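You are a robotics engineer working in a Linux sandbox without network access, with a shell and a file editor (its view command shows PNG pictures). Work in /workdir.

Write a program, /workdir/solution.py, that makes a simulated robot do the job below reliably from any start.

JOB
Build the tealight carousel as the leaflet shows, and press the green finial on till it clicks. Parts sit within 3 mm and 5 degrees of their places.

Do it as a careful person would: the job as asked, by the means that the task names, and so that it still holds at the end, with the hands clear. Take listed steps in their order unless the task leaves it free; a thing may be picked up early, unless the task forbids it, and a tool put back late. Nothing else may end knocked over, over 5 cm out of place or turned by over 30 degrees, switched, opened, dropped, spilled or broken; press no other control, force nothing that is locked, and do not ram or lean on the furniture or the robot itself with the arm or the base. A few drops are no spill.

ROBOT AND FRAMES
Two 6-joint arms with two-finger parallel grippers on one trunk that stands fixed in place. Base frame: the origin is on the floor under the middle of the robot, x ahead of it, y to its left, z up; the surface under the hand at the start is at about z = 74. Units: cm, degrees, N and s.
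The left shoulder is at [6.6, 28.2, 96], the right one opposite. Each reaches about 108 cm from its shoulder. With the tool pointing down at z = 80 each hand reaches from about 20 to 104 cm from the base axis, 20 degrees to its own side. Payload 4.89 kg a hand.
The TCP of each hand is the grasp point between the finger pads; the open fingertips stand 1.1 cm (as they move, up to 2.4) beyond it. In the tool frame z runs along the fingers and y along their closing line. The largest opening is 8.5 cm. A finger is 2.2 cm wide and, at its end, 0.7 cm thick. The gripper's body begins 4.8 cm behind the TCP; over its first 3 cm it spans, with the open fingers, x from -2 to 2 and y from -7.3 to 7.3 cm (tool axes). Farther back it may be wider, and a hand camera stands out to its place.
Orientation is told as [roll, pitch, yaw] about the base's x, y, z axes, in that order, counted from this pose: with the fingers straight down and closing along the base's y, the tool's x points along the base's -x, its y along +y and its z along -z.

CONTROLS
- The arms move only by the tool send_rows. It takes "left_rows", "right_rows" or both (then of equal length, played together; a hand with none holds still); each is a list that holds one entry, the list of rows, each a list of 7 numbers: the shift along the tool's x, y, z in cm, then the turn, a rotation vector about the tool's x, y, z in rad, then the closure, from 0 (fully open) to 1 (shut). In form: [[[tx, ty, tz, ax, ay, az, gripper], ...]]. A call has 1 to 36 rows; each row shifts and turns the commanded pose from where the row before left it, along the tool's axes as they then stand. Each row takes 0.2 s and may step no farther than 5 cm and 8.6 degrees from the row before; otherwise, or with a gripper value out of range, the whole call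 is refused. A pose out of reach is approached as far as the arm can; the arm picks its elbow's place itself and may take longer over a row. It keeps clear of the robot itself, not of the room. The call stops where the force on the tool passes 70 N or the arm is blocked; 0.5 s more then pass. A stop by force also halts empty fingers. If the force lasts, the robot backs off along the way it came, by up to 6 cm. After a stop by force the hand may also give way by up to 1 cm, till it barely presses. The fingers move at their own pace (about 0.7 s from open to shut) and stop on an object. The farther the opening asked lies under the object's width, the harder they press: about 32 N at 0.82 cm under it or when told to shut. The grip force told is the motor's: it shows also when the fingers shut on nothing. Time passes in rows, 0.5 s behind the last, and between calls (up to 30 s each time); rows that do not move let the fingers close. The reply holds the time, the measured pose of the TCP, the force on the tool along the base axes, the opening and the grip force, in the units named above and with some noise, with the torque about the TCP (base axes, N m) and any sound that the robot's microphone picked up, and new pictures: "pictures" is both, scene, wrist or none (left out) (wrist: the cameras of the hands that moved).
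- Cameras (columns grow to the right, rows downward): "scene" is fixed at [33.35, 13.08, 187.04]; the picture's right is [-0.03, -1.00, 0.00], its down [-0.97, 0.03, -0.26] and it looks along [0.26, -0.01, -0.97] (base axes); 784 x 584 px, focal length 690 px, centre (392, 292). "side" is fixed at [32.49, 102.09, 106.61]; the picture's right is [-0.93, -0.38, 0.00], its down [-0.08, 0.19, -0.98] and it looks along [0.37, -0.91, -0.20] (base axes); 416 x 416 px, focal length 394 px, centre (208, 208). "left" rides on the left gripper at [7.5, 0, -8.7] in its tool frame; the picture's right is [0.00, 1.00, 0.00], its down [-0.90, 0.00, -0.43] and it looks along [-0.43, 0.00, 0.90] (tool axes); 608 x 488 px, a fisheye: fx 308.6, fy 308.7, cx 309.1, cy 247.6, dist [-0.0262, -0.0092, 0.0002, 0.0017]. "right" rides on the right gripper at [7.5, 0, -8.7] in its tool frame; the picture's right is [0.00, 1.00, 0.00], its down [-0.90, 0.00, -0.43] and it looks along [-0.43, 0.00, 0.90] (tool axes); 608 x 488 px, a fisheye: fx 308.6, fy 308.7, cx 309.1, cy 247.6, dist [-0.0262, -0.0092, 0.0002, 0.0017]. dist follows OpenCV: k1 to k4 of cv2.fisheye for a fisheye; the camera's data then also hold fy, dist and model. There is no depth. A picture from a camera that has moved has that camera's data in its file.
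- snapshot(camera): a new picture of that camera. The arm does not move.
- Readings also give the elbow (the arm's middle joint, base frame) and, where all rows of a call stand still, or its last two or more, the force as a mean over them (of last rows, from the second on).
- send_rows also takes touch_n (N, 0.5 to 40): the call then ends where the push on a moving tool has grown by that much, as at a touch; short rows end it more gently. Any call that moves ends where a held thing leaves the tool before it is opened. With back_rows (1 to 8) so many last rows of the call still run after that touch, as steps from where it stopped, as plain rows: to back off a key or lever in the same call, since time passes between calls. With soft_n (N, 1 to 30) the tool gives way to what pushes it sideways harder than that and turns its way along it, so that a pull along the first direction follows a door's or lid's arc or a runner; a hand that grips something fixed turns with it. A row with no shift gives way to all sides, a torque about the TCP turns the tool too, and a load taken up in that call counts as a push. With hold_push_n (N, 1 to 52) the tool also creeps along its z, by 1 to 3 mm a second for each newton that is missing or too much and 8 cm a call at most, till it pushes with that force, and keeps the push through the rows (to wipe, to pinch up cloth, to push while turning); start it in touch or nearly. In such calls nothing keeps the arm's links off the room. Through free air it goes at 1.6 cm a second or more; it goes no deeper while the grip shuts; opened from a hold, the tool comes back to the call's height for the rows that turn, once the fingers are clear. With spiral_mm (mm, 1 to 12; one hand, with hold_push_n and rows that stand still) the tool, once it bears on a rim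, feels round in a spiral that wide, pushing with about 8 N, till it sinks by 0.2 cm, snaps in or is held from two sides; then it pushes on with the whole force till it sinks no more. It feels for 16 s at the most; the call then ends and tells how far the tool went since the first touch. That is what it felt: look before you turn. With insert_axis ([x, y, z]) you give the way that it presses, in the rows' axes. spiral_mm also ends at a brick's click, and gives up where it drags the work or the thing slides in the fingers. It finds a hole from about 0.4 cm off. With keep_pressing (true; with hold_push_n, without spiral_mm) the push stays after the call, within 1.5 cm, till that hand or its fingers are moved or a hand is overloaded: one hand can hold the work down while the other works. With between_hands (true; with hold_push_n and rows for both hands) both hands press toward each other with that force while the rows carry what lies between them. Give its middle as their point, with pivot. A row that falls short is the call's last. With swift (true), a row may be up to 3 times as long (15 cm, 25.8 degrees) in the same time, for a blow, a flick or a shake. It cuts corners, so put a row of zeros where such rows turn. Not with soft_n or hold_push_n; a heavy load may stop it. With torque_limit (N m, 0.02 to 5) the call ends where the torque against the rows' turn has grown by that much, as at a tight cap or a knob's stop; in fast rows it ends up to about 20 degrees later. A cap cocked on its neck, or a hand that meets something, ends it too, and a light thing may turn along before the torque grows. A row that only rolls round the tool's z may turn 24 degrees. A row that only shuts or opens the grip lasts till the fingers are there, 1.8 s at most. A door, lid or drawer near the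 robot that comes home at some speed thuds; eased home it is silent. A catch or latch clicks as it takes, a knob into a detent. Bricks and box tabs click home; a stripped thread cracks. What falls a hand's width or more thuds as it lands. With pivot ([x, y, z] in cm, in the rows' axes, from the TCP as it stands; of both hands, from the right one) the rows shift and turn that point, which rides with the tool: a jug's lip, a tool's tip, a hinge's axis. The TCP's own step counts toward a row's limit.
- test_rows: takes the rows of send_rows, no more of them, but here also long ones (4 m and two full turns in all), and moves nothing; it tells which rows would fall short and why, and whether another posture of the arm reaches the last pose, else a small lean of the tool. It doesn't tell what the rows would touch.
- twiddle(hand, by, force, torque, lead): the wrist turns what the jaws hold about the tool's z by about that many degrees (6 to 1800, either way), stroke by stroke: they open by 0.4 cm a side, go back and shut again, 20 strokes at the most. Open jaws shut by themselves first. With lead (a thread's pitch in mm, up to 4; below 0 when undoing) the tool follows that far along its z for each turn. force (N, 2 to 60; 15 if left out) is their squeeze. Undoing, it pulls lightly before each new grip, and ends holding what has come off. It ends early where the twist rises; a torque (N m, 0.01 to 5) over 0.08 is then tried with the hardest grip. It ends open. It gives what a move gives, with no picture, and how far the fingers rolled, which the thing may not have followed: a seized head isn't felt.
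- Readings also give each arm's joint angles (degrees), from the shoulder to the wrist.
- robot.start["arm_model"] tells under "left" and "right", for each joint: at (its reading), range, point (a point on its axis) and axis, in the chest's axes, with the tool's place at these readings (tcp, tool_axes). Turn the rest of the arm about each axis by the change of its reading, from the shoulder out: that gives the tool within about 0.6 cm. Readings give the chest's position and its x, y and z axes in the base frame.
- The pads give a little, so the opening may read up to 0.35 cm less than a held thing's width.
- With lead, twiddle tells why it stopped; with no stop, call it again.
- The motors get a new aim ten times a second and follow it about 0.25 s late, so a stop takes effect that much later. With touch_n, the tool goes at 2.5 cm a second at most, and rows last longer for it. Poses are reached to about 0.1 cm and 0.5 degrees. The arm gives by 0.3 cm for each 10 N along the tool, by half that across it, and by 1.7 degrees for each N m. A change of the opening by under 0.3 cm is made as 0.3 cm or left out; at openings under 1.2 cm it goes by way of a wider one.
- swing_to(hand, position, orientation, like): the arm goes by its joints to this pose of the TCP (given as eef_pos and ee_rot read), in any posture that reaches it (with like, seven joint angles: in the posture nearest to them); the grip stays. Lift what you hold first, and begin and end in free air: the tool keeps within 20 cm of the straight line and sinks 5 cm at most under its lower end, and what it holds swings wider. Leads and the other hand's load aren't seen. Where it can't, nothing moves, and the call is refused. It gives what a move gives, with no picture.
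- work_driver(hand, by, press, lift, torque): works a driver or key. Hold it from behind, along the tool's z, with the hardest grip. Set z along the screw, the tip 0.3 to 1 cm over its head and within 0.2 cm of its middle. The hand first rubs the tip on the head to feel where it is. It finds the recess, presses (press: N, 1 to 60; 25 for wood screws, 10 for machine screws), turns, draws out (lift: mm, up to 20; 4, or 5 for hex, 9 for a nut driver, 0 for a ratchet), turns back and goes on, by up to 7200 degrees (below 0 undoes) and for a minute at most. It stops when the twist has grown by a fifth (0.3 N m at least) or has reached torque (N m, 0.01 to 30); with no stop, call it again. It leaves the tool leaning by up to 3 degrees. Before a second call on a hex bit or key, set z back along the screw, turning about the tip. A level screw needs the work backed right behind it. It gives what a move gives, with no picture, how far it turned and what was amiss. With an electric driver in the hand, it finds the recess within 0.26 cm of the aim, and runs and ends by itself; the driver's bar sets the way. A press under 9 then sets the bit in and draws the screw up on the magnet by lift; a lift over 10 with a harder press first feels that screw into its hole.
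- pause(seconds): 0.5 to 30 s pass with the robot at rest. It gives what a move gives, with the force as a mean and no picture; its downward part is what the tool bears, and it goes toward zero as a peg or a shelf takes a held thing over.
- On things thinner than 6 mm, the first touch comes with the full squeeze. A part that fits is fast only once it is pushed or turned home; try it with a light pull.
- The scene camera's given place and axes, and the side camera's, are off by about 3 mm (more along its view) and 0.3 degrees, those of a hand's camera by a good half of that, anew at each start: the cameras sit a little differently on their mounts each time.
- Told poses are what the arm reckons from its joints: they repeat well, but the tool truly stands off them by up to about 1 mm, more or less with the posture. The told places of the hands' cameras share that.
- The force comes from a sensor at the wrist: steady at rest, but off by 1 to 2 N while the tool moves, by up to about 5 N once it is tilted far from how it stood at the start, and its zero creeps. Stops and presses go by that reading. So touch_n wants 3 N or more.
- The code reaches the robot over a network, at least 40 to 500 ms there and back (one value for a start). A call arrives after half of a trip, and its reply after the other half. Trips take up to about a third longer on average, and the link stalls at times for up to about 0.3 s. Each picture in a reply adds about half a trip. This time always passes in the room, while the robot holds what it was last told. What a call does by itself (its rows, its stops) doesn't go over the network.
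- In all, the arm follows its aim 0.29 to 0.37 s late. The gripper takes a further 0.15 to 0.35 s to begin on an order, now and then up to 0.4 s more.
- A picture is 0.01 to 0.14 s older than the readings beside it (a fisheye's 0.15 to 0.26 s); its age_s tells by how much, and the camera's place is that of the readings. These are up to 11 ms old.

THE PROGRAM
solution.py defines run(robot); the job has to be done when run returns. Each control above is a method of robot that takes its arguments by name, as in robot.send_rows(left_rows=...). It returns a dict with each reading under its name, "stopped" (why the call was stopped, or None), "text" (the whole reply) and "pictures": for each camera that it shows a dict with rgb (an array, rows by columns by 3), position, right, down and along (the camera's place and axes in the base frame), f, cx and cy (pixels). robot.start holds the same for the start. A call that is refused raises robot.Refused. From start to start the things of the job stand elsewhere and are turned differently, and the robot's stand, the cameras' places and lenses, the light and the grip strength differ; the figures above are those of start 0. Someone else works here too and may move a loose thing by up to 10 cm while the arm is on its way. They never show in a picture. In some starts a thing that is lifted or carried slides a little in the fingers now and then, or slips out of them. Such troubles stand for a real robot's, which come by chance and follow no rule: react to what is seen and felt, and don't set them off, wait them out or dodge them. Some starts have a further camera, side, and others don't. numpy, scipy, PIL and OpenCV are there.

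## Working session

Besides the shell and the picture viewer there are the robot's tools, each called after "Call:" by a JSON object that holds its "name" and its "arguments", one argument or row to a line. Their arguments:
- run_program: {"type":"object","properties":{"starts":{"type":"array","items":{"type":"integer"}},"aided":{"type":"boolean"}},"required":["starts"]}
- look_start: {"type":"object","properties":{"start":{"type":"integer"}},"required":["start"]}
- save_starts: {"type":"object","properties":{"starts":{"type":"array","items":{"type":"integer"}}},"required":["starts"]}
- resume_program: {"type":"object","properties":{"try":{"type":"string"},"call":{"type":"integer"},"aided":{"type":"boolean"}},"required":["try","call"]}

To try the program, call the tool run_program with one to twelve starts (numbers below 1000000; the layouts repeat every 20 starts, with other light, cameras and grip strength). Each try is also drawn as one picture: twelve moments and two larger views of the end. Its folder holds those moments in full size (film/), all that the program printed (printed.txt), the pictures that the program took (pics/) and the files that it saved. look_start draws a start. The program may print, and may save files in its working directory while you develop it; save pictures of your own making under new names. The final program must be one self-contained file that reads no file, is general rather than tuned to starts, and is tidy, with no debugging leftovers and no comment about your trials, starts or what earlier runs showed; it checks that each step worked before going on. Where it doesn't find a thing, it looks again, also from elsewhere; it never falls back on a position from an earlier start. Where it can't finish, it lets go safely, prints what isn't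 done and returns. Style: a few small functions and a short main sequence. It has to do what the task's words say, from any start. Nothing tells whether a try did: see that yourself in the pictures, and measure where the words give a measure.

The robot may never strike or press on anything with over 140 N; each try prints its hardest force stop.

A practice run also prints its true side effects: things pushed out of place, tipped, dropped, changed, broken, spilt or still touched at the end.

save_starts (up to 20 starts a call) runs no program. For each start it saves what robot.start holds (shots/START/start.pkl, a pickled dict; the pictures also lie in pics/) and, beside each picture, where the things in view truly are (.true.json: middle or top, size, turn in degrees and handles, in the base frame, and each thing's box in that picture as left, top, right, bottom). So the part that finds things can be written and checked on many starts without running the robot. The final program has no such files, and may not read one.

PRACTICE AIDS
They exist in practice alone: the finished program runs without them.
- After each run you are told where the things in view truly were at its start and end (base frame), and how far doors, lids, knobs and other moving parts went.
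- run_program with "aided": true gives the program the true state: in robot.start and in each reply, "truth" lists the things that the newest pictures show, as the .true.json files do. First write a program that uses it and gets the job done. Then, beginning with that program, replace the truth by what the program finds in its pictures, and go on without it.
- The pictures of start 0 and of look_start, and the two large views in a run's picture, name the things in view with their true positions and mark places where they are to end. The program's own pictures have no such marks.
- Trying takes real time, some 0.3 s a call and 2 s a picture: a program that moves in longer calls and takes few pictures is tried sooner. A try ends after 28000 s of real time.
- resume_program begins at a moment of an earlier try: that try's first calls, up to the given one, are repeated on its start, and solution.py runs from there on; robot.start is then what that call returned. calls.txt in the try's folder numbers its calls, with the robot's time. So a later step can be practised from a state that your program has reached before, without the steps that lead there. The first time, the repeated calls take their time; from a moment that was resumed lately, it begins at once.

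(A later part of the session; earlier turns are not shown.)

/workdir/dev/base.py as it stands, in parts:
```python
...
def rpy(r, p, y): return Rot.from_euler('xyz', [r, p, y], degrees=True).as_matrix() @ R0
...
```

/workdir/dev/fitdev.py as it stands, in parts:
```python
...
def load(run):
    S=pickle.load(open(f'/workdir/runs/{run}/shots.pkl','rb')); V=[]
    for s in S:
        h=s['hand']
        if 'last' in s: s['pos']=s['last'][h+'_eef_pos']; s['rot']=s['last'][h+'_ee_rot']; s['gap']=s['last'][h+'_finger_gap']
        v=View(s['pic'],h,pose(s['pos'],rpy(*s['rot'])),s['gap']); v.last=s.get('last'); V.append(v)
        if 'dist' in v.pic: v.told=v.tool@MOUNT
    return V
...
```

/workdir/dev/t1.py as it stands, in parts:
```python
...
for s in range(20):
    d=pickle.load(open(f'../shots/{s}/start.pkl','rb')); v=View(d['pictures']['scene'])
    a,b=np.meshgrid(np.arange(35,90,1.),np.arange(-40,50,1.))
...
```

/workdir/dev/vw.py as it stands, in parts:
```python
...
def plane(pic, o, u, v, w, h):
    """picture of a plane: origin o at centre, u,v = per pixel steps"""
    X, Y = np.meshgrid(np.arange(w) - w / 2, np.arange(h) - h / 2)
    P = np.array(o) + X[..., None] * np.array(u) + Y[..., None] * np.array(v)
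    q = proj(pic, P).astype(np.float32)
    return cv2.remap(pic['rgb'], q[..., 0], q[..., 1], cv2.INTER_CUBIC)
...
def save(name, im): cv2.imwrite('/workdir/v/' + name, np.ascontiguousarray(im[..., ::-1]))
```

View /workdir/v/a.png

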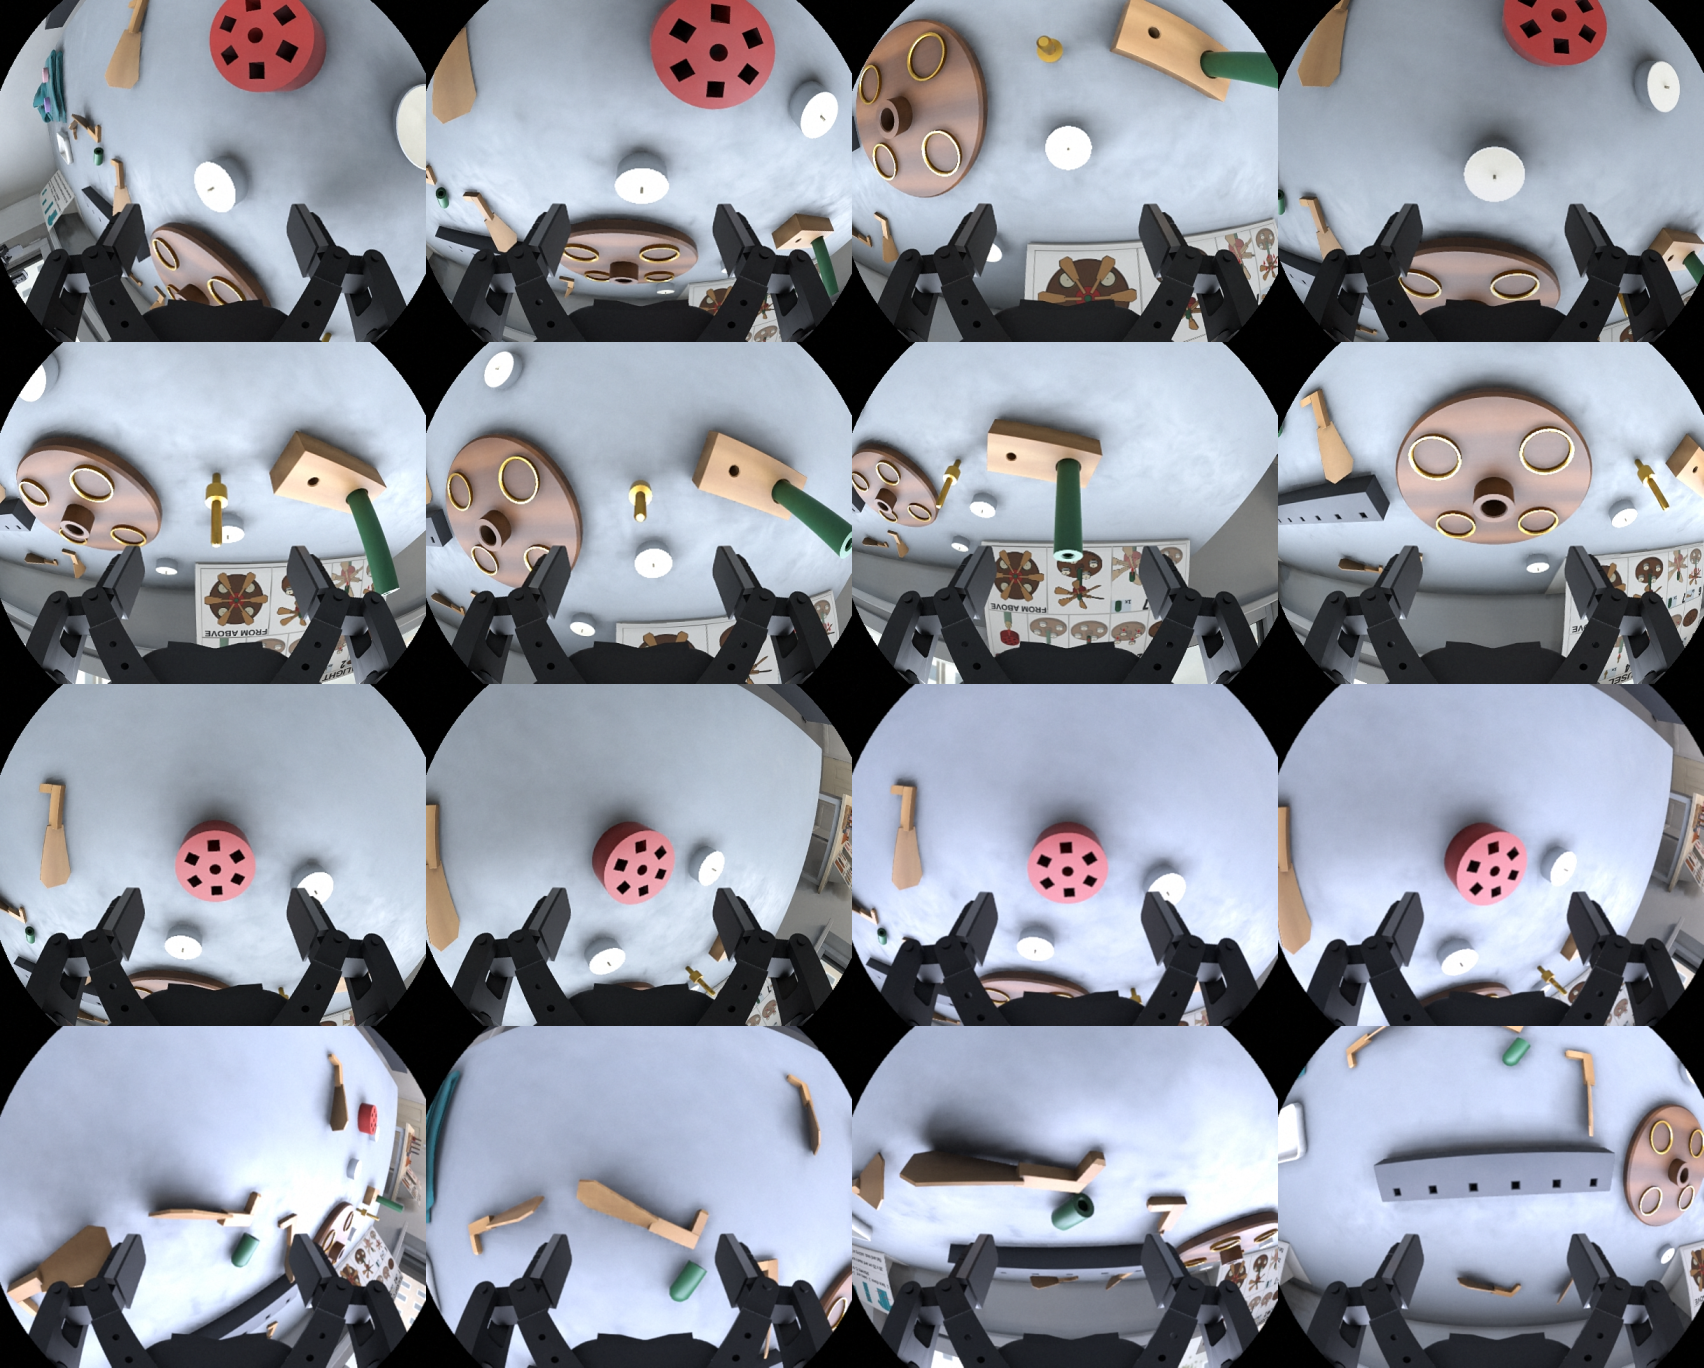

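```bash
cd /workdir/dev; cat > p1_geometry.py <<'EOF'
"""Builds the tealight carousel: tealights, mast, spindle, hub, vanes and finial, in that order.

The fixed camera finds the parts and the hand cameras measure them. A part that lies on its side is
passed from one hand to the other, so that it can be put in from above. Units: cm, degrees and N.
"""
import functools
import itertools
from collections import namedtuple

import cv2
import numpy as np
from scipy.spatial import ConvexHull, cKDTree
from scipy.spatial.transform import Rotation

X, Y, Z = np.eye(3)
TABLE, WALL = 74.0, 99.0


# ---------------------------------------------------------------- poses (4 x 4 matrices)

def pose(position=(0, 0, 0), axes=np.eye(3)):
    T = np.eye(4)
    T[:3, 3], T[:3, :3] = position, axes
    return T


def shift(x=0.0, y=0.0, z=0.0):
    return pose((x, y, z))


def twist(step):
    """The pose of a six-vector: a shift, then a rotation vector in rad."""
    return pose(step[:3], cv2.Rodrigues(np.array(step[3:6], float))[0])


def untwist(T):
    return np.r_[T[:3, 3], Rotation.from_matrix(T[:3, :3]).as_rotvec()]


def turn(axis, degrees):
    return twist(np.r_[0, 0, 0, np.radians(degrees) * np.asarray(axis)])


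def inv(T):
    return np.linalg.inv(T)


def apply(T, points):
    """The points moved by a pose, or by each pose of a stack."""
    moved = np.asarray(points, float) @ np.swapaxes(T[..., :3, :3], -1, -2)
    return moved + (T[:3, 3] if T.ndim == 2 else T[:, None, :3, 3])


def norm(v):
    return np.linalg.norm(v, axis=-1)


def dot(a, b):
    return np.sum(a * b, -1)


def unit(v):
    return v / (norm(v)[..., None] + 1e-12)


def angle(a, b):
    return np.degrees(np.arccos(np.clip(dot(unit(a), unit(b)), -1, 1)))


def heading(T):
    return np.degrees(np.arctan2(T[1, 0], T[0, 0]))


def wrap(degrees, period=360.0):
    return (degrees + period / 2) % period - period / 2


def aligning(a, b):
    """The least turn that takes direction a to direction b."""
    axis = np.cross(a, b)
    return turn(unit(axis) if norm(axis) > 1e-9 else X, angle(a, b))


def between(start, end, step, degrees=7.5):
    """Poses along the straight way from start (left out) to end."""
    way = untwist(inv(start) @ end)
    count = int(max(norm(way[:3]) / step, np.degrees(norm(way[3:])) / degrees)) + 1
    return [start @ twist(way * k / count) for k in range(1, count + 1)]


# ---------------------------------------------------------------- shapes

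def box(x, y, z):
    return np.array(list(itertools.product(x, y, z)), float)


def circle(radius, z, sides=40):
    a = np.linspace(0, 2 * np.pi, sides, endpoint=False)
    return np.c_[radius * np.cos(a), radius * np.sin(a), np.full(sides, z)]


def lathe(*profile, sides=40):
    return np.vstack([circle(radius, z, sides) for radius, z in profile])


def square(half, z):
    return circle(half * np.sqrt(2), z, 8)[1::2]


def edge_samples(a, b, normal_1, normal_2, pitch):
    """Rows of point, tangent and the two faces' normals, along the edge from a to b."""
    count = max(1, round(norm(b - a) / pitch))
    points = a + np.outer((np.arange(count) + 0.5) / count, b - a)
    return np.hstack([points, np.tile(np.r_[unit(b - a), normal_1, normal_2], (count, 1))])


class Shape:
    """Convex solids, with the rims of holes as level outlines that run anticlockwise seen from outside."""

    def __init__(self, solids, rims=(), pitch=0.15):
        self.solids, self.rims, self.pitch = [np.asarray(solid, float) for solid in solids], rims, pitch
        self.hulls = [ConvexHull(solid) for solid in self.solids]
        self.planes = [np.unique(hull.equations.round(5), axis=0) for hull in self.hulls]
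        self.corners = np.vstack(self.solids)
        self.middle = (self.corners.min(0) + self.corners.max(0)) / 2
        self.radius = norm(self.corners - self.middle).max()

    @functools.cached_property
    def edges(self):
        rows = []
        for hull in self.hulls:
            for face, others in enumerate(hull.neighbors):
                for corner, other in enumerate(others):
                    normals = hull.equations[[face, other], :3]
                    if face < other and normals[0] @ normals[1] < 0.99999:
                        ends = hull.points[np.delete(hull.simplices[face], corner)]
                        rows.append(edge_samples(*ends, *normals, self.pitch))
        for rim in self.rims:
            out = unit(np.cross(rim[1] - rim[0], rim[2] - rim[1]))
            for a, b in zip(rim, np.roll(rim, -1, 0)):
                rows.append(edge_samples(a, b, out, np.cross(out, unit(b - a)), self.pitch))
        return np.vstack(rows).reshape(-1, 4, 3)

    @functools.cache
    def surface(self, pitch):
        """Points all over the surface, about pitch apart."""
        cloud = [self.corners]
        for solid, planes in zip(self.solids, self.planes):
            ticks = [np.linspace(a, b, int((b - a) / pitch) + 2) for a, b in zip(solid.min(0), solid.max(0))]
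            points = np.stack(np.meshgrid(*ticks), -1).reshape(-1, 3)
            for _ in range(3):
                height = points @ planes[:, :3].T + planes[:, 3]
                near = np.abs(height.max(1)) < pitch / 2
                points = (points - height.max(1)[:, None] * planes[height.argmax(1), :3])[near]
            cloud.append(points)
        return np.vstack(cloud)

    def hides(self, points, eye, grow=-0.02):
        """Which of the points lie in or behind this shape as seen from eye, all in its own frame."""
        hidden = np.zeros(len(points), bool)
        for planes in self.planes:
            height = points @ planes[:, :3].T + planes[:, 3] - grow
            slope = (eye - points) @ planes[:, :3].T + 1e-12
            crossing = -height / slope
            enter = np.where(slope < 0, crossing, 0).max(1)
            hidden |= np.maximum(enter, 0) < np.where(slope > 0, crossing, 1).min(1)
        return hidden
EOF
cat > p2_robot.py <<'EOF'
from p1_geometry import *


# ---------------------------------------------------------------- the robot's build

SIDES = {"left": 1, "right": -1}
DOWN = pose(axes=np.diag([-1.0, 1.0, -1.0]))
CAMERA = shift(7.5, 0, -8.7) @ turn(Y, -25.47) @ turn(Z, 90)
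LIMITS = np.array([(-170, 170), (-95, 112), (14, 160), (-66, 273), (18, 162), (-175, 175)])
UPPER_ARM, FOREARM, OFFSET, WRIST, TOOL = 42.5, 39.2, 13.35, 10.0, 24.2
OPEN = 8.53


def fingertip(gap):
    """How far the fingertips stand beyond the TCP."""
    return np.sqrt(5.7 ** 2 - (gap / 2 - 0.6) ** 2) - 3.29


def pads(gap, tip):
    outline = [(1.07, tip - 3.72), (1.07, tip - 0.4), (0.95, tip - 0.12), (0.67, tip)]
    return [[(a * x, b * (gap / 2 + y), z) for x, z in outline for y in (0, 0.67) for a in (1, -1)] for b in (1, -1)]


@functools.cache
def gripper(gap):
    """The shapes of the fingers, of the body and of the camera, in the tool's frame."""
    h, tip = gap / 2, fingertip(gap)
    backs = [box((-1.07, 1.07), (s * (h + 0.6), s * (h + 1.35)), (tip - 3.8, tip - 0.6)) for s in (1, -1)]
    linkage = [(h + 0.05, tip - 3.75), (h + 1.4, tip - 3.6), (h + 2.9, tip - 4.4), (6.2 + h / 4, -6.3 - 0.65 * h),
               (4, -9.5), (0.6 + h / 10, -6)]
    body = [[(x, s * y, z) for y, z in linkage for x in (-1.95, 1.95)] for s in (1, -1)]
    body += [box((-2, 2), (-4.2, 4.2), (-7.8, -4.8)), lathe((4, -14.2), (4, -7.8), sides=12),
             box((-5.2, -2.8), (-2, 2), (-12, -8.2))]
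    return Shape(pads(gap, tip) + backs), Shape(body), Shape([box((3.5, 9.8), (-1.6, 1.6), (-12.5, -8.1))])


@functools.cache
def open_pads():
    """The edges of the open finger pads that show clearly in the hand's own camera."""
    shape, eye = Shape(pads(8.51, 1.065), pitch=0.05), CAMERA[:3, 3]
    points, _, first, second = shape.edges.transpose(1, 0, 2)
    contour = (dot(eye - points, first) > 0) != (dot(eye - points, second) > 0)
    shape.edges = shape.edges[contour & ((points[:, 2] > 0.06) | (points[:, 0] < -1) & (points[:, 2] > -2.1))]
    return shape


def arm_frame(side, q1):
    """The shoulder's centre, and the level directions along and across the arm's plane."""
    a = np.radians(-side * q1)
    along, across = np.c_[np.cos(a), np.sin(a), 0 * a], np.c_[-np.sin(a), np.cos(a), 0 * a]
    return np.array([6.0, 42.0 * side, 96.0]), along, across


def joints_for(side, tools):
    """The six joint angles for each tool pose, elbow up; NaN where it is out of reach."""
    tools = np.reshape(tools, (-1, 4, 4))
    axis, tool_x = tools[:, :3, 2], tools[:, :3, 0]
    wrist = tools[:, :3, 3] - TOOL * axis - arm_frame(side, 0.0)[0]
    with np.errstate(invalid="ignore"):
        q1 = -np.degrees(side * np.arctan2(wrist[:, 1], wrist[:, 0]) + np.arcsin(OFFSET / norm(wrist[:, :2])))
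        _, along, across = arm_frame(side, q1)
        link = unit(np.cross(axis, across))
        reach, height = dot(wrist - WRIST * link, along), (wrist - WRIST * link)[:, 2]
        q3 = np.arccos((reach ** 2 + height ** 2 - UPPER_ARM ** 2 - FOREARM ** 2) / (2 * UPPER_ARM * FOREARM))
        q2 = np.arctan2(reach, height) - np.arctan2(FOREARM * np.sin(q3), UPPER_ARM + FOREARM * np.cos(q3))
        q4 = q2 + q3 - np.arctan2(-link[:, 2], dot(link, along))
        q5 = np.arccos(-side * dot(axis, across))
        q6 = -side * np.arctan2(dot(np.cross(tool_x, link), axis), -dot(link, tool_x))
    joints = np.c_[q1, np.degrees(np.c_[q2, q3, q4, q5, q6])]
    joints[~np.all((joints > LIMITS[:, 0] + 4) & (joints < LIMITS[:, 1] - 4), 1)] = np.nan
    return joints


def arm_at(side, joints):
    """For each row of joint angles: the tool's pose, and the centres of balls that fill the arm."""
    joints = np.reshape(joints, (-1, 6))
    shoulder, along, across = arm_frame(side, joints[:, 0])
    q2, q3, q4, q5, q6 = np.radians(joints[:, 1:].T[..., None])
    inward = -side * across
    elbow = shoulder + UPPER_ARM * (along * np.sin(q2) + Z * np.cos(q2))
    forearm = elbow + FOREARM * (along * np.sin(q2 + q3) + Z * np.cos(q2 + q3))
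    link = along * np.cos(q2 + q3 - q4) - Z * np.sin(q2 + q3 - q4)
    wrist = forearm + OFFSET * inward + WRIST * link
    axis = inward * np.cos(q5) + np.cross(across, link) * np.sin(q5)
    tool_x = -link * np.cos(q6) + side * np.cross(axis, link) * np.sin(q6)
    tools = np.tile(np.eye(4), (len(joints), 1, 1))
    tools[:, :3] = np.stack([tool_x, np.cross(axis, tool_x), axis, wrist + TOOL * axis], -1)
    limbs = [(shoulder + 13.8 * inward, elbow + 13.8 * inward, 8), (elbow + 15 * inward, elbow - inward, 4),
             (elbow, forearm, 9), (forearm - 2 * inward, forearm + OFFSET * inward, 4),
             (wrist - 12.5 * link, wrist, 4), (wrist - 2.5 * axis, wrist + 8 * axis, 4)]
    balls = [a + (b - a) * share for a, b, count in limbs for share in np.linspace(0, 1, count)]
    return tools, np.stack(balls, 1)


BALL_RADII = np.r_[np.full(12, 7.0), np.full(9, 5.5), np.full(12, 4.8)]
EOF
cat > t2.py <<'EOF'
from p2_robot import *
import pickle, time
from base import rpy
np.set_printoptions(precision=2,suppress=True,linewidth=200)
S=pickle.load(open('../runs/005_start0/shots.pkl','rb'))
for s in S[:43:3]:
    h=s['hand']; l=s['last']; T=pose(l[h+'_eef_pos'],rpy(*l[h+'_ee_rot'])); q=np.delete(l[h+'_joint angles'],2)
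    j=joints_for(SIDES[h],T)[0]
    print(h,q,j-q,untwist(inv(T)@arm_at(SIDES[h],j)[0][0]).round(4).max())
print(CAMERA)
t=time.time(); print([len(s.surface(p)) for s,p in zip(gripper(3.),(.4,1.2,1.2))],time.time()-t)
EOF
python3 t2.py
```

```text
left [ 23.5  10.7 134.  144.7  90.   23.5] [ 0.06 -0.02 -0.07 -0.1   0.    0.06] -0.0
left [ 23.5  10.7 133.9 144.6  89.9 -36.6] [ 0.05  0.   -0.05 -0.03 -0.04  0.05] -0.0
left [ 23.5  10.7 133.9 144.5  90.  143.5] [ 0.09  0.03 -0.02  0.11  0.    0.09] 0.0
left [  1.    9.3 147.6 157.5  60.3   0.9] [ 0.18  0.05 -0.01  0.05  0.01  0.11] -0.0
left [ 32.9  10.5 124.3 134.9  90.1  32.8] [ 0.1  -0.05 -0.02 -0.06  0.09  0.1 ] -0.0
left [  7.4  21.5 132.9 184.1  93.6   6.6] [ 0.07  0.01 -0.07 -0.05  0.02  0.06] -0.0
left [ -7.9  19.3 102.5 112.1  91.6  -7.7] [-0.02 -0.01 -0.05 -0.04  0.02 -0.01] -0.0
left [15.9 49.2 60.9 85.8 83.5 14.7] [ 0.01 -0.01  0.01  0.01 -0.01  0.04] -0.0
right [ 48.   32.9  98.6 131.8  90.  167.8] [ 0.03  0.   -0.04 -0.05 -0.06  0.03] -0.0
right [ 48.   33.   98.3 131.3  90.  -11.9] [ 0.06 -0.   -0.03 -0.13  0.02  0.06] 0.0
right [ 37.   30.2 120.6 170.3  66.5  41.3] [ 0.08 -0.03 -0.01  0.02  0.02  0.03] -0.0
right [ 53.6  32.1 105.1 146.2 102.1  52.6] [-0.01 -0.   -0.05 -0.01 -0.08  0.04] 0.0
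right [ 28.1  25.5 115.4 125.5 116.1  31.7] [-0.02  0.05 -0.03 -0.   -0.04  0.02] -0.0
right [ 19.8  31.7 140.5 205.7 101.   16.2] [ 0.1   0.05  0.   -0.04  0.1   0.07] -0.0
right [  0.7  22.8 116.  152.5  75.1 -47.2] [ 0.02 -0.   -0.02 -0.02 -0.09 -0.03] -0.0
[[ 0.   -0.9  -0.43  7.5 ]
 [ 1.    0.    0.    0.  ]
 [ 0.   -0.43  0.9  -8.7 ]
 [ 0.    0.    0.    1.  ]]
[728, 704, 118] 0.003662586212158203
```

```bash
cd /workdir/dev; cat > p3_parts.py <<'EOF'
from p2_robot import *


# ---------------------------------------------------------------- the parts and how to hold them

Grip = namedtuple("Grip", "tool width cost final")
TILTS = (0, 10, -10, 20, -20, 30, -30, 45, -45)


def pinch(centre, across, toward, width):
    """The tool's pose that puts the middle of the pads' ends at centre, with the fingers pointing toward."""
    return pose(centre - toward * (fingertip(width) - 1.07), np.c_[np.cross(across, toward), across, toward])


def from_above(width, x, floor, flips=(1,), backs=(0,), tilts=TILTS):
    """Grips that a part can be put in with: the pads stay above floor, whatever their tilt."""
    grips = []
    for tilt, flip, back in itertools.product(tilts, flips, backs):
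        sin, cos = np.sin(np.radians(tilt)), np.cos(np.radians(tilt))
        centre = np.array([x + back * np.sign(tilt), 0, floor + 0.4 + 0.675 * (abs(sin) + cos)])
        cost = (tilt / 35) ** 2 + back + (tilt < 0) * 0.1 + (flip < 0)
        if back == 0 or abs(tilt) > 25:
            grips.append(Grip(pinch(centre, flip * Y, -sin * X - cos * Z, width), width, cost, True))
    return grips


def fan(width, centre, across, side, tilts, back, cost=0.0):
    """Grips to pick a part up with and pass it on: from one side, tilted about the closing line."""
    return [Grip(pinch(centre + back * side, flip * across, -apply(turn(across, tilt), side), width), width, cost, False)
            for tilt in tilts for flip in (1, -1)]


def round_grips(width, floor, waist, backs=(0, 0.7)):
    passing = [fan(width, waist * Z, Y, X, range(-30, 91, 15), back, back) for back in backs]
    return from_above(width, 0, floor, backs=backs) + sum(passing, [])


def vane_grips():
    grips = from_above(0.78, 1.6, 0.3, flips=(1, -1), tilts=TILTS[:7])
    width, normal = BLADE[:3, 1], BLADE[:3, 2]
    for side in (1, -1):
        for x, back, cost in ((7.5, 1.4, 0.0), (6.2, 1.1, 0.2), (8.8, 1.4, 0.3)):
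            grips += fan(0.2, x * X + 0.6 * Z, side * normal, side * width, range(-60, 31, 15), back, cost)
        grips += fan(0.8, -1.5 * Z, side * X, side * Y, range(-90, 1, 15), 0.6, 1.0)
    return grips


def resting(shape, up, height=0.0):
    """The pose in which a shape lies with its direction up on top, over the origin and at this height."""
    T = aligning(unit(np.array(up, float)), Z)
    return shift(*-apply(T, shape.middle)[:2], height - apply(T, shape.corners)[:, 2].min()) @ T


class Kind:
    """A sort of thing: its shape, the part of it that shows its colour, and the ways it rests and is held."""

    def __init__(self, name, colour, shape, rests=(Z,), grips=(), turned=False, marks=None):
        self.name, self.colour, self.shape, self.marks = name, colour, shape, marks or shape
        self.rests, self.grips, self.turned = [resting(shape, up) for up in rests], grips, turned
        self.spins = np.array([turn(Z, yaw) for yaw in range(0, 360 if turned else 1, 15)])


def leaflet_drawings():
    """The larger coloured drawings on the slanted card: middle and half axes, across it and up it."""
    ovals = [(16.5, 18.9, 3.6, 2.3), (8.3, 18.3, 3.6, 2.3), (0.2, 17.6, 3.6, 2.3), (-7.9, 17.1, 3.6, 2.3),
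             (-16, 20.2, 2, 1.9), (-18.5, 26, 1.2, 1.1), (13.9, 25.6, 1.2, 0.8), (16.3, 3, 3, 1.9),
             (8.3, 3, 2.2, 1.8), (-1.9, 4, 4.2, 2.5), (-14, 6.6, 4.9, 4.8)]
    return Shape([apply(turn(Y, -60), lathe((1, 0), (1, 0.05), sides=20) * (b, a, 1) + (v, y, 0))
                  for y, v, a, b in ovals], pitch=0.6)


BLADE = shift(z=0.6) @ turn(X, 30)
RINGS = [turn(Z, 45 + 90 * k) @ shift(6.5, 0, 1.8) for k in range(4)]
HOLES = [turn(Z, 60 * k) @ shift(1.825, 0, 2.6) for k in range(6)]

BASE = Kind("base", "brown", Shape(
    [lathe((9.8, 0), (9.8, 1.5), (9.5, 1.8), sides=64), lathe((1.9, 1.8), (1.9, 4))]
    + [apply(ring, lathe((2.22, 0), (2.22, 0.4))) for ring in RINGS],
    [circle(1.23, 4)] + [apply(ring, circle(2.0, 0.4)) for ring in RINGS], pitch=0.3))
TEALIGHT = Kind("tealight", "white", Shape([lathe((1.9, 0), (1.9, 1.7))]), (Z, X, -Z), round_grips(3.8, 0.75, 0.85, (0,)),
                True, Shape([lathe((1.9, 1.6), (1.9, 1.7))]))
MAST = Kind("mast", "green", Shape([lathe((1.1, 0), (1.1, 11.5))], [circle(0.48, 11.5)]), (Z, X),
            round_grips(2.2, 8.3, 4), True)
SPINDLE = Kind("spindle", "brass", Shape([lathe((0.38, 0), (0.38, 1.8), sides=24), lathe((0.9, 1.8), (0.9, 3.2)),
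                                          lathe((0.385, 3.2), (0.385, 6.8), (0.26, 7), sides=24)]),
               (Z, X, (1, 0, -0.14)), round_grips(1.8, 2.0, 2.5), True)
HUB = Kind("hub", "red", Shape([lathe((2.9, 0), (2.9, 2.6))],
                               [circle(0.41, 2.6, 16)] + [apply(hole, square(0.41, 0)) for hole in HOLES]),
           (Z, X, -Z), round_grips(5.8, 0.9, 1.3, (0,)), True)
VANE = Kind("vane", "wood", Shape(
    [box((-0.4, 3.6), (-0.39, 0.39), (0, 1.2)), np.vstack([square(0.4, 0), square(0.4, -1.74), square(0.24, -2)]),
     apply(BLADE, np.vstack([box([x], (-y, y), (-0.1, 0.1)) for x, y in ((3.3, 0.9), (8.5, 1.9), (9.6, 1.2))]))]),
    ((0.144, 0.99, 0), (0.144, -0.99, 0), (0, 0.746, -0.666), (0, 0.215, -0.977), (-0.2, -0.6, 0.77)), vane_grips())
FINIAL = Kind("finial", "green", Shape([lathe((0.89, 0), (0.89, 2.67), (0.62, 3.15), (0.39, 3.31), (0.1, 3.4))],
                                       [circle(0.45, 0, 20)[::-1]]), (X, Z), round_grips(1.78, 1.4, 0.05), True)
HOLDER = Kind("holder", "grey", Shape([box((-14, 14), (-2.4, 2.4), (0, 2.8))], pitch=0.4))
BLOCK = Kind("block", "wood", Shape([box((-5.5, 5.5), (-2.5, 2.5), (0, 2.6))], pitch=0.3))
LEAFLET = Kind("leaflet", "brown", Shape([np.vstack([box((0, 19), (-21, 21), [0]), box([15.3], (-21, 21), [26.5])])]),
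               marks=leaflet_drawings())
CLUTTER = Shape([box((20, WALL), (-90, -46), (TABLE, TABLE + 7))])


class Thing:
    """One thing in the room. host is the thing that it has been built onto, hand the hand that holds it."""

    def __init__(self, kind, T):
        self.kind, self.pose, self.host, self.hand = kind, T, None, None

    @property
    def middle(self):
        return apply(self.pose, self.kind.shape.middle)

    def stands_on(self, other):
        return self is other or self.host is not None and self.host.stands_on(other)
EOF
cat > p4_vision.py <<'EOF'
from p3_parts import *


# ---------------------------------------------------------------- pictures

HUES = {"wood": (24, 46, 0.2), "brown": (-12, 46, 0.14), "red": (-20, 12, 0.16), "green": (95, 170, 0.14),
        "brass": (34, 66, 0.25)}
Fit = namedtuple("Fit", "score pose")


class View:
    """A picture, its camera's pose, and the shapes of the robot that may screen off a part of it."""

    def __init__(self, picture, camera, screens):
        self.lens, self.camera, self.screens = picture, camera, screens
        self.image = cv2.GaussianBlur(picture["rgb"].astype(np.float32), (0, 0), 0.6)

    @property
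    def eye(self):
        return self.camera[:3, 3]

    def spread(self, off_axis):
        """How far from the picture's centre, in focal lengths, a ray at this angle lands."""
        if "dist" not in self.lens:
            return np.tan(np.minimum(off_axis, 1.4))
        return off_axis * np.polyval([*self.lens["dist"][::-1], 1], off_axis ** 2)

    def project(self, points):
        local = apply(inv(self.camera), points)
        spread = self.spread(np.arctan2(norm(local[..., :2]), local[..., 2]))
        focal = (self.lens["f"], self.lens.get("fy", self.lens["f"]))
        return unit(local[..., :2]) * spread[..., None] * focal + (self.lens["cx"], self.lens["cy"])

    def hit(self, pixel, origin, normal=Z):
        """Where the ray through a pixel meets the plane through origin."""
        offset, angles = (pixel - np.array([self.lens["cx"], self.lens["cy"]])) / self.lens["f"], np.linspace(0, 1.4, 200)
        off_axis = np.interp(norm(offset), self.spread(angles), angles)
        ray = self.camera[:3, :3] @ np.r_[unit(offset) * np.sin(off_axis), np.cos(off_axis)]
        return self.eye + ray * dot(origin - self.eye, normal) / dot(ray, normal)

    def scale(self, point):
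        return self.lens["f"] / norm(point - self.eye)

    def draw(self, shapes, grow=0, window=None):
        """A mask of the posed shapes. A window is a corner, a zoom and a size, in place of the whole picture."""
        corner, zoom, size = window or (0, 1, self.image.shape[:2])
        mask = np.zeros(size, np.uint8)
        for shape, T in shapes:
            pixels = np.clip((self.project(apply(T, shape.corners)) - corner) * zoom, -3000, 3000)
            for solid in np.split(pixels, np.cumsum([len(solid) for solid in shape.solids[:-1]], dtype=int)):
                cv2.fillConvexPoly(mask, cv2.convexHull(np.round(solid * 16).astype(np.int32)), 1, shift=4)
        return cv2.dilate(mask, np.ones((2 * grow + 1,) * 2, np.uint8)) > 0

    @functools.cached_property
    def colours(self):
        """Masks of the colours, taking the table for white."""
        brightness = self.image.max(2)
        plain = (self.image.min(2) > 0.72 * brightness) & (brightness > np.percentile(brightness, 60))
        white = np.median(self.image[plain], 0) if plain.any() else np.full(3, 180, np.float32)
        hue, saturation, value = cv2.split(cv2.cvtColor(self.image / white, cv2.COLOR_RGB2HSV))
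        masks = {name: (wrap(hue) > low) & (wrap(hue) < high) & (saturation > least) & (value > 0.14)
                 for name, (low, high, least) in HUES.items()}
        red = self.image[..., 0]
        around = cv2.resize(cv2.medianBlur(red[::8, ::8].astype(np.uint8), 31), red.shape[::-1])
        around = np.maximum(around, 0.9 * white[0])
        masks["white"] = (red - around > 0.45 * (255 - around)) & (saturation < 0.22)
        masks["grey"] = (value < 0.78) & (saturation < 0.16)
        return masks

    def evidence(self, kind, others):
        """1 where the picture has the kind's colour, -1 where it has not, and 0 where that tells nothing."""
        coloured = self.colours[kind.colour]
        hidden = self.draw(self.screens + [(thing.kind.shape, thing.pose) for thing in others], 2)
        alike = {"wood": ("wood", "brown", "brass"), "brass": ("wood", "brown")}.get(kind.colour, (kind.colour,))
        taken = [(thing.kind.shape, thing.pose) for thing in others
                 if thing.kind.colour in alike and thing.kind is not BASE or thing.kind is LEAFLET]
        return np.where(coloured, 1.0 * ~self.draw(taken, 2), -1.0 * ~hidden).astype(np.float32)

    def outline(self, shape, T, others):
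        """The points on the edges that show, in the shape's frame, with their pixels and normals in the picture."""
        eye = apply(inv(T), self.eye)
        points, tangents, first, second = shape.edges.transpose(1, 0, 2)
        one, two = dot(eye - points, first) > 0, dot(eye - points, second) > 0
        shown = np.flatnonzero((one != two) | one & two & (dot(first, second) < 0.8))
        shown = shown[~shape.hides(points[shown], eye)]
        sight = apply(T, shape.middle) - self.eye
        for screen, place in self.screens + [(thing.kind.shape, thing.pose) for thing in others]:
            if norm(np.cross(apply(place, screen.middle) - self.eye, unit(sight))) < screen.radius + 2 * shape.radius:
                back = inv(place)
                shown = shown[~screen.hides(apply(back @ T, points[shown]), apply(back, self.eye), 0.08)]
        pixels = self.project(apply(T, points[shown]))
        along = unit(self.project(apply(T, points[shown] + 0.02 * tangents[shown])) - pixels)
        inside = np.all((pixels > 8) & (pixels < np.array(self.image.shape[1::-1]) - 8), 1)
        if "dist" in self.lens:
            inside &= norm(pixels - (self.lens["cx"], self.lens["cy"])) < 295
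        return points[shown][inside], pixels[inside], (along[:, ::-1] * (-1, 1))[inside]

    def edge_offsets(self, pixels, normals, reach):
        """How far along each normal the likeliest edge lies, in pixels; NaN where there is none."""
        if not len(pixels):
            return np.zeros(0)
        steps, profile = np.arange(-reach - 1, reach + 1.01, 0.5), 0
        for aside in (-1.5, 0, 1.5):
            grid = (pixels + aside * normals[:, ::-1] * (1, -1))[:, None] + steps[:, None] * normals[:, None]
            profile = profile + cv2.remap(self.image, grid.astype(np.float32), None, cv2.INTER_LINEAR) / 3
        slope, steps = norm(profile[:, 2:] - profile[:, :-2]), steps[2:-2]
        before, here, after = slope[:, :-2], slope[:, 1:-1], slope[:, 2:]
        merit = ((here >= before) & (here >= after) & (here > 6)) * np.sqrt(here) * np.exp(-1.4 * (steps / reach) ** 2)
        offsets = steps + 0.25 * (before - after) / np.minimum(before - 2 * here + after, -1e-6)
        return np.where(merit.max(1) > 0, offsets[np.arange(len(pixels)), merit.argmax(1)], np.nan)


def match(view, evidence, shape, poses, reach, normal=Z):
    """Slides each pose across normal, by up to reach, to where the shape fits the evidence best; best first."""
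    middle = np.mean([apply(T, shape.middle) for T in poses], 0)
    centre, scale = view.project(middle), view.scale(middle)
    zoom = min(1.0, 26 / (shape.radius * scale))
    half = int(1.3 * shape.radius * scale * zoom) + 4
    slack = int(reach * scale * zoom)
    frame = np.c_[zoom * np.eye(2), half + slack - zoom * centre]
    field = cv2.warpAffine(cv2.GaussianBlur(evidence, (0, 0), 0.4 / zoom), frame, (2 * (half + slack) + 1,) * 2)
    fits = []
    for T in poses:
        own = apply(T, shape.middle)
        body = view.draw([(shape, T)], 0, (view.project(own) - half / zoom, zoom, (2 * half + 1,) * 2))
        ring = cv2.dilate(body.astype(np.uint8), np.ones((5, 5), np.uint8)) > body
        template = 0.6 * body / max(body.sum(), 1) - 0.4 * ring / max(ring.sum(), 1)
        _, score, _, spot = cv2.minMaxLoc(cv2.matchTemplate(field, template.astype(np.float32), cv2.TM_CCORR))
        fits.append(Fit(score, pose(view.hit(centre + (np.array(spot) - slack) / zoom, own, normal) - own) @ T))
    return sorted(fits, key=lambda fit: -fit.score)


def refine(views, shape, T, frame, doubt, others=(), reaches=(6, 4, 3, 2, 2)):
    """Moves a shape till its edges lie on those of the pictures; the score is the share of them that do.

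    doubt tells how far the pose may be off, along and about the axes of frame.
    """
    def moved(step):
        return frame @ twist(step) @ inv(frame) @ T

    state, prior = np.zeros(6), np.diag(np.r_[doubt[:3], np.radians(doubt[3:])] ** -2.0)
    for reach in reaches:
        slopes, offsets = [], []
        for view in views:
            points, pixels, normals = view.outline(shape, moved(state), others)
            offsets.append(view.edge_offsets(pixels, normals, reach))
            slopes.append(np.stack([dot(view.project(apply(moved(state + nudge), points)) - pixels, normals) / 1e-4
                                    for nudge in 1e-4 * np.eye(6)], 1))
        slopes, offsets, step = np.vstack(slopes), np.nan_to_num(np.concatenate(offsets), nan=99), np.zeros(6)
        for _ in range(8):
            weights = (1 + ((offsets - slopes @ step) / max(0.7, reach / 3)) ** 2) ** -2 * 600 / max(len(offsets), 80)
            step = np.linalg.solve(slopes.T * weights @ slopes + prior, slopes.T * weights @ offsets - prior @ state)
        state = state + step
    return Fit(np.sum(np.abs(offsets - slopes @ step) < 0.9) / max(len(offsets), 20), moved(state))
EOF
```

```text
(no output)
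```

```bash
cd /workdir/dev; python3 - <<'EOF'
import re
s=open('p3_parts.py').read()
s=s.replace('''class Thing:''','''VANE.rests.append(resting(VANE.shape, Z, 0.8))
MAST.rests.append(resting(MAST.shape, Z, 0.6))
SYMMETRY = {BASE: 90, HUB: 60}


class Thing:''')
open('p3_parts.py','w').write(s)
EOF
cat > p5_find.py <<'EOF'
from p4_vision import *


# ---------------------------------------------------------------- finding things

WORKTOP = Shape([box((26, WALL - 1), (-46, 64), (TABLE, TABLE + 1))])
FLAT, FREE = (1, 1, 0.04, 0.5, 0.5, 15), (1, 1, 1, 15, 15, 15)


def resting_poses(kind, point):
    floor = shift(*point[:2], TABLE)
    return [floor @ turn(Z, yaw) @ rest for rest in kind.rests
            for yaw in range(0, 1 if abs(rest[2, 2]) > 0.99 and (kind.turned or kind is BASE) else 360, 10)]


def tumbled_poses(kind, point):
    """Poses with the middle at point, in which a thing may lean on another."""
    leans = [turn(Y, 90 - slope) for slope in range(-90, 91, 15)] if kind.turned else [
        turn(Y, pitch) @ turn(X, roll) for pitch in (-20, 0, 20) for roll in range(0, 360, 30)]
    return [pose(point) @ turn(Z, yaw) @ lean @ pose(-kind.shape.middle) for lean in leans for yaw in range(0, 360, 12)]


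def distinct(kind, fits, count):
    """The first so many fits that differ from each other."""
    kept = []
    for fit in fits:
        axes = fit.pose[:3, 2 * kind.turned:3].T
        if len(kept) < count and all(angle(axes, other.pose[:3, 2 * kind.turned:3].T).max() > 25 for other in kept):
            kept.append(fit)
    return kept


def judge(views, kind, T, frame, doubt, others, reaches=(6, 4, 3, 2, 2)):
    """Refines a pose; the score, up to 1, tells how well its edges and its colour agree with the pictures."""
    fit = refine(views, kind.marks if kind is LEAFLET else kind.shape, T, frame, doubt, others, reaches)
    colour = np.mean([match(view, view.evidence(kind, others), kind.marks, [fit.pose], 0)[0].score for view in views])
    return Fit((fit.score + colour) / 2, fit.pose)


def identify(views, kind, poses, reach, doubt, others, count=3):
    """The best of the poses: each is slid to its place in the last view, and the likeliest are refined in all."""
    fits = match(views[-1], views[-1].evidence(kind, others), kind.marks, poses, reach)
    guesses = [fit.pose for fit in distinct(kind, fits, count)]
    if kind in SYMMETRY:
        guesses = [guesses[0] @ turn(Z, yaw) for yaw in range(0, SYMMETRY[kind], 10)] + guesses[1:]
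    reaches = (6, 4, 3, 2, 2) if "dist" in views[-1].lens else (3, 2, 1.5)
    return max((judge(views, kind, T, pose(apply(T, kind.shape.middle)), doubt, others, reaches) for T in guesses),
               key=lambda fit: fit.score)


def search(view, kind, count, others):
    """Up to count things of a kind on the worktop, leaving aside what the other things account for."""
    found, untried = [], view.draw([(WORKTOP, np.eye(4))])
    while len(found) < count + 2:
        known = others + [thing for _, thing in found]
        blobs = (view.evidence(kind, known) > 0) & untried
        _, labels, stats, centres = cv2.connectedComponentsWithStats(blobs.astype(np.uint8))
        if len(stats) < 2:
            break
        blob = 1 + stats[1:, cv2.CC_STAT_AREA].argmax()
        seed = view.hit(centres[blob], Z * (TABLE + min(kind.shape.middle[2], 5)))
        area, size = stats[blob, cv2.CC_STAT_AREA] / view.scale(seed) ** 2, stats[blob, 2:4].max() / view.scale(seed)
        if area < 0.12 * kind.shape.radius ** 1.5:
            break
        reach = min(size / 2 + kind.shape.radius * (1 if kind is LEAFLET else 0.4), 40)
        rough = match(view, view.evidence(kind, known), kind.marks, resting_poses(kind, seed), reach)[0]
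        if rough.score > 0.15:
            seed = apply(rough.pose, kind.shape.middle) if kind is not LEAFLET else apply(rough.pose, kind.shape.middle)
            fit = identify([view], kind, resting_poses(kind, seed), 1.5, FLAT, known)
            if fit.score > 0.35:
                found.append((fit.score, Thing(kind, fit.pose)))
                untried &= ~view.draw([(kind.shape, fit.pose)], 2)
                if (untried & (labels == blob)).sum() < 0.9 * stats[blob, cv2.CC_STAT_AREA]:
                    continue
        untried &= labels != blob
    search.log=[round(s,2) for s,_ in found]
    return [thing for _, thing in sorted(found, key=lambda entry: -entry[0])[:count]]
EOF
cat > tv.py <<'EOF'
from p5_find import *
import pickle, json, sys, time, vw
from base import rpy
np.set_printoptions(precision=2,suppress=True,linewidth=200)
BALLS={r:Shape([lathe((.4*r,-.92*r),(.92*r,-.4*r),(.92*r,.4*r),(.4*r,.92*r),sides=10)]) for r in set(BALL_RADII)}
def cam(p): return pose(p['position'],Rotation.from_matrix(np.c_[p['right'],p['down'],p['along']]).as_matrix())
def screens(d):
    out=[]
    for h,s in SIDES.items():
        T=pose(d[h+'_eef_pos'],rpy(*d[h+'_ee_rot'])); out+=[(sh,T) for sh in gripper(8.5)]
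        out+=[(BALLS[r],pose(c)) for r,c in zip(BALL_RADII,arm_at(s,joints_for(s,T))[1][0])]
    return out
def overlay(v,things,k=2):
    im=cv2.resize(v.lens['rgb'],None,fx=k,fy=k,interpolation=cv2.INTER_CUBIC)
    for t in things:
        for p in v.outline(t.kind.shape,t.pose,[])[1]: cv2.circle(im,(int((p[0]+.5)*k),int((p[1]+.5)*k)),0,(0,0,255),-1)
    return im
ORDER=[(LEAFLET,1),(BASE,1),(MAST,1),(BLOCK,1),(HUB,1),(FINIAL,1),(TEALIGHT,4),(VANE,6),(SPINDLE,1),(HOLDER,1)]
if __name__=='__main__':
  for s in map(int,sys.argv[1:]):
    d=pickle.load(open(f'../shots/{s}/start.pkl','rb')); p=d['pictures']['scene']; v=View(p,cam(p),screens(d))
    tr=json.load(open(f'../shots/{s}/pics/000_scene.true.json'))['things']
    things=[]; t0=time.time(); line=f'{s}:'
    for kind,n in ORDER:
        f=search(v,kind,n,things); things+=f
        c=[np.array(t['centre']) for t in tr if t['name'].split()[-1]==kind.name and t['name']!='mast holder']
        e=[round(float(min(norm(t.middle-x) for t in f)),1) if f else None for x in c]
        line+=f' {kind.name[:4]}{[float(x) for x in search.log]}'+(f'e{e}' if any(x is None or x>1.2 for x in e) else '')
    print(line.replace('0.','.').replace(', ',' '),round(time.time()-t0,1))
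    vw.save(f's{s}.png',overlay(v,things))
EOF
python3 tv.py $(seq 0 19)
```

```text
0: leaf[] base[.9] mast[]e[None] bloc[.73 .38 .39] hub[.88] fini[.87 .49] teal[.94 .93 .92 .93 .4] vane[.9 .89 .9 .79 .4 .86 .44 .78] spin[.76 .45 .45] hold[.5]e[1.4] 21.3
1: leaf[] base[.95] mast[.36 .58] bloc[.9 .39] hub[.91 .5] fini[.92] teal[.86 .89 .89 .83] vane[.9 .9 .87 .51 .52 .82 .88 .47]e[.6 .3 .2 .5 16.1 .4] spin[.43 .5 .43]e[9.5] hold[.82 .4 .4] 17.3
2: leaf[] base[.93] mast[.37 .48] bloc[.9 .4 .44] hub[.92] fini[.93 .53] teal[.42 .92 .92 .93 .43]e[.8 11.1 .7 .8] vane[.88 .77 .89 .78 .81 .86 .41 .48] spin[.36 .38 .36]e[23.7] hold[.47 .42 .57] 15.1
3: leaf[] base[.9] mast[.66] bloc[.87] hub[.92 .44] fini[.91] teal[.64 .6 .46 .54 .53 .59]e[25.7 32.9 16.4 42.3] vane[.93 .9 .85 .64 .89 .39 .37 .8] spin[.8 .4 .41] hold[.81 .45 .38] 13.1
4: leaf[.36] base[.94] mast[.43 .68] bloc[.9 .44 .39] hub[.89] fini[.9] teal[.94 .92 .94 .78 .49] vane[.89 .91 .91 .9 .86 .82 .39 .43] spin[.47 .43 .86] hold[.58 .43 .39] 12.1
5: leaf[.41] base[.92] mast[.39 .59] bloc[.83 .39 .39] hub[.94] fini[.86] teal[.9 .93 .91 .84] vane[.85 .9 .89 .89 .87 .84 .38 .38] spin[.41 .49 .4]e[29.7] hold[.52 .39 .61]e[34.3] 11.6
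6: leaf[] base[.95] mast[.61]e[1.3] bloc[.88 .45] hub[.91 .43] fini[.95] teal[.54 .54 .39 .6 .9 .91]e[.9 1.5 .9 1.1] vane[.91 .86 .89 .9 .83 .53 .86 .39] spin[.47 .91 .45] hold[.82 .39] 13.1
7: leaf[] base[.89] mast[.54 .49]e[36.7] bloc[.81 .4] hub[.89 .39] fini[.48]e[39.5] teal[.78 .95 .9 .88] vane[.84 .88 .88 .81 .83 .85 .44 .49] spin[.71 .37 .38] hold[.58 .37 .37] 15.9
8: leaf[.39] base[.89] mast[.62 .43] bloc[.87 .41] hub[.94] fini[.91] teal[.89 .87 .91 .91 .39] vane[.82 .91 .81 .73 .66 .36]e[.3 .3 .4 15.0 .2 .3] spin[.87 .51 .42] hold[.53 .39]e[44.6] 14.5
9: leaf[] base[.93] mast[.61 .56] bloc[.85 .48] hub[.93 .42 .39] fini[.91 .4] teal[.9 .88 .89 .88 .71] vane[.92 .93 .84 .89 .84 .52 .48 .84] spin[.37 .89 .39] hold[.4 .83 .38] 15.8
10: leaf[.37 .38] base[.92] mast[.64 .36]e[1.6] bloc[.83 .53 .45] hub[.93] fini[.9 .37] teal[.91 .91 .9 .9 .35 .39] vane[.8 .9 .77 .36 .84 .52 .57 .5]e[11.0 .2 .4 15.2 .3 .4] spin[.44 .74 .4] hold[.39]e[54.1] 14.1
11: leaf[.4] base[.91] mast[.4 .54] bloc[.82 .36 .36] hub[.74] fini[.83] teal[.58 .88 .86 .78 .8] vane[.92 .89 .88 .88 .89 .37 .36 .42]e[.6 .7 .7 .6 9.7 .7] spin[.4 .37 .72] hold[.55 .37 .35] 11.0
12: leaf[.35]e[1.5] base[.94] mast[.65 .48] bloc[.88 .37] hub[.9] fini[.91] teal[.92 .93 .91 .89] vane[.91 .92 .85 .88 .82 .88] spin[.4 .39 .39]e[11.9] hold[.5 .4 .36] 13.3
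13: leaf[] base[.95] mast[.43 .6] bloc[.89 .36 .39] hub[.57 .4]e[2.4] fini[.89 .53 .46] teal[.5 .7 .95 .91 .9] vane[.53 .9 .83 .88 .5 .84 .83 .91] spin[.51 .54 .47]e[25.3] hold[.44 .36 .42] 14.4
14: leaf[.41] base[.9] mast[.66]e[2.3] bloc[.88] hub[.92] fini[.92] teal[.93 .95 .92 .91 .45] vane[.81 .88 .79 .37 .67 .67 .37 .36]e[.8 .7 .7 .6 6.3 .6] spin[.75] hold[]e[None] 10.6
15: leaf[.55] base[.89] mast[.68 .53 .57]e[1.3] bloc[.71 .39] hub[.95] fini[.46 .85 .51] teal[.51 .58 .9 .91 .81 .75] vane[.85 .85 .83 .79 .61 .36]e[1.1 1.0 1.3 1.0 .9 22.4] spin[.4 .4 .35]e[24.6] hold[.52 .39 .39]e[2.2] 13.9
16: leaf[.37] base[.91] mast[.58] bloc[.88] hub[.92] fini[.83] teal[.39 .87 .92 .93]e[8.6 .3 .3 .3] vane[.79 .86 .86 .89 .89 .74] spin[.71 .38] hold[]e[None] 15.6
17: leaf[.53] base[.9]e[1.6] mast[.57 .47] bloc[.89 .5] hub[.93]e[1.4] fini[.42 .92 .52]e[1.3] teal[.93 .92 .9 .92 .38 .35]e[2.0 1.7 1.6 1.9] vane[.9 .85 .81 .88 .79 .69 .36]e[1.2 1.3 1.2 1.2 1.4 1.3] spin[.85 .38]e[1.6] hold[.8]e[1.3] 12.9
18: leaf[.36] base[.91] mast[.54]e[1.3] bloc[.81 .39] hub[.92] fini[.87] teal[.37 .84 .84 .86 .86] vane[.91 .9 .89 .83 .37 .88 .81 .43] spin[.42 .86 .54] hold[.61 .37] 11.1
19: leaf[.4] base[.94] mast[.62 .63] bloc[.89] hub[.94] fini[.89] teal[.58 .86 .87 .85 .82] vane[.89 .89 .87 .84 .9 .37 .36 .5]e[.9 .9 .9 .8 .8 12.4] spin[.54 .38 .46]e[3.2] hold[.63 .42 .37] 10.3
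```

```bash
cd /workdir/dev; cat > t2.py <<'EOF'
from tv import *
PAL={'grey':(60,60,60),'brown':(120,60,20),'wood':(255,160,60),'red':(255,0,0),'green':(0,200,0),'brass':(255,255,0),'white':(255,255,255)}
def paint(v):
    im=np.full(v.image.shape,(120,140,200),np.uint8)
    for n,c in PAL.items(): im[v.colours[n]]=c
    return im
if __name__=='__main__':
  ims=[]
  for s in (1,3,14,16):
    d=pickle.load(open(f'../shots/{s}/start.pkl','rb')); p=d['pictures']['scene']; v=View(p,cam(p),screens(d))
    im=paint(v); m=v.draw(v.screens); im[m]=im[m]//2+np.uint8([0,0,100]); ims.append(im)
  vw.save('a.png',vw.grid(ims,2))
EOF
python3 t2.py
```

```text
(no output)
```

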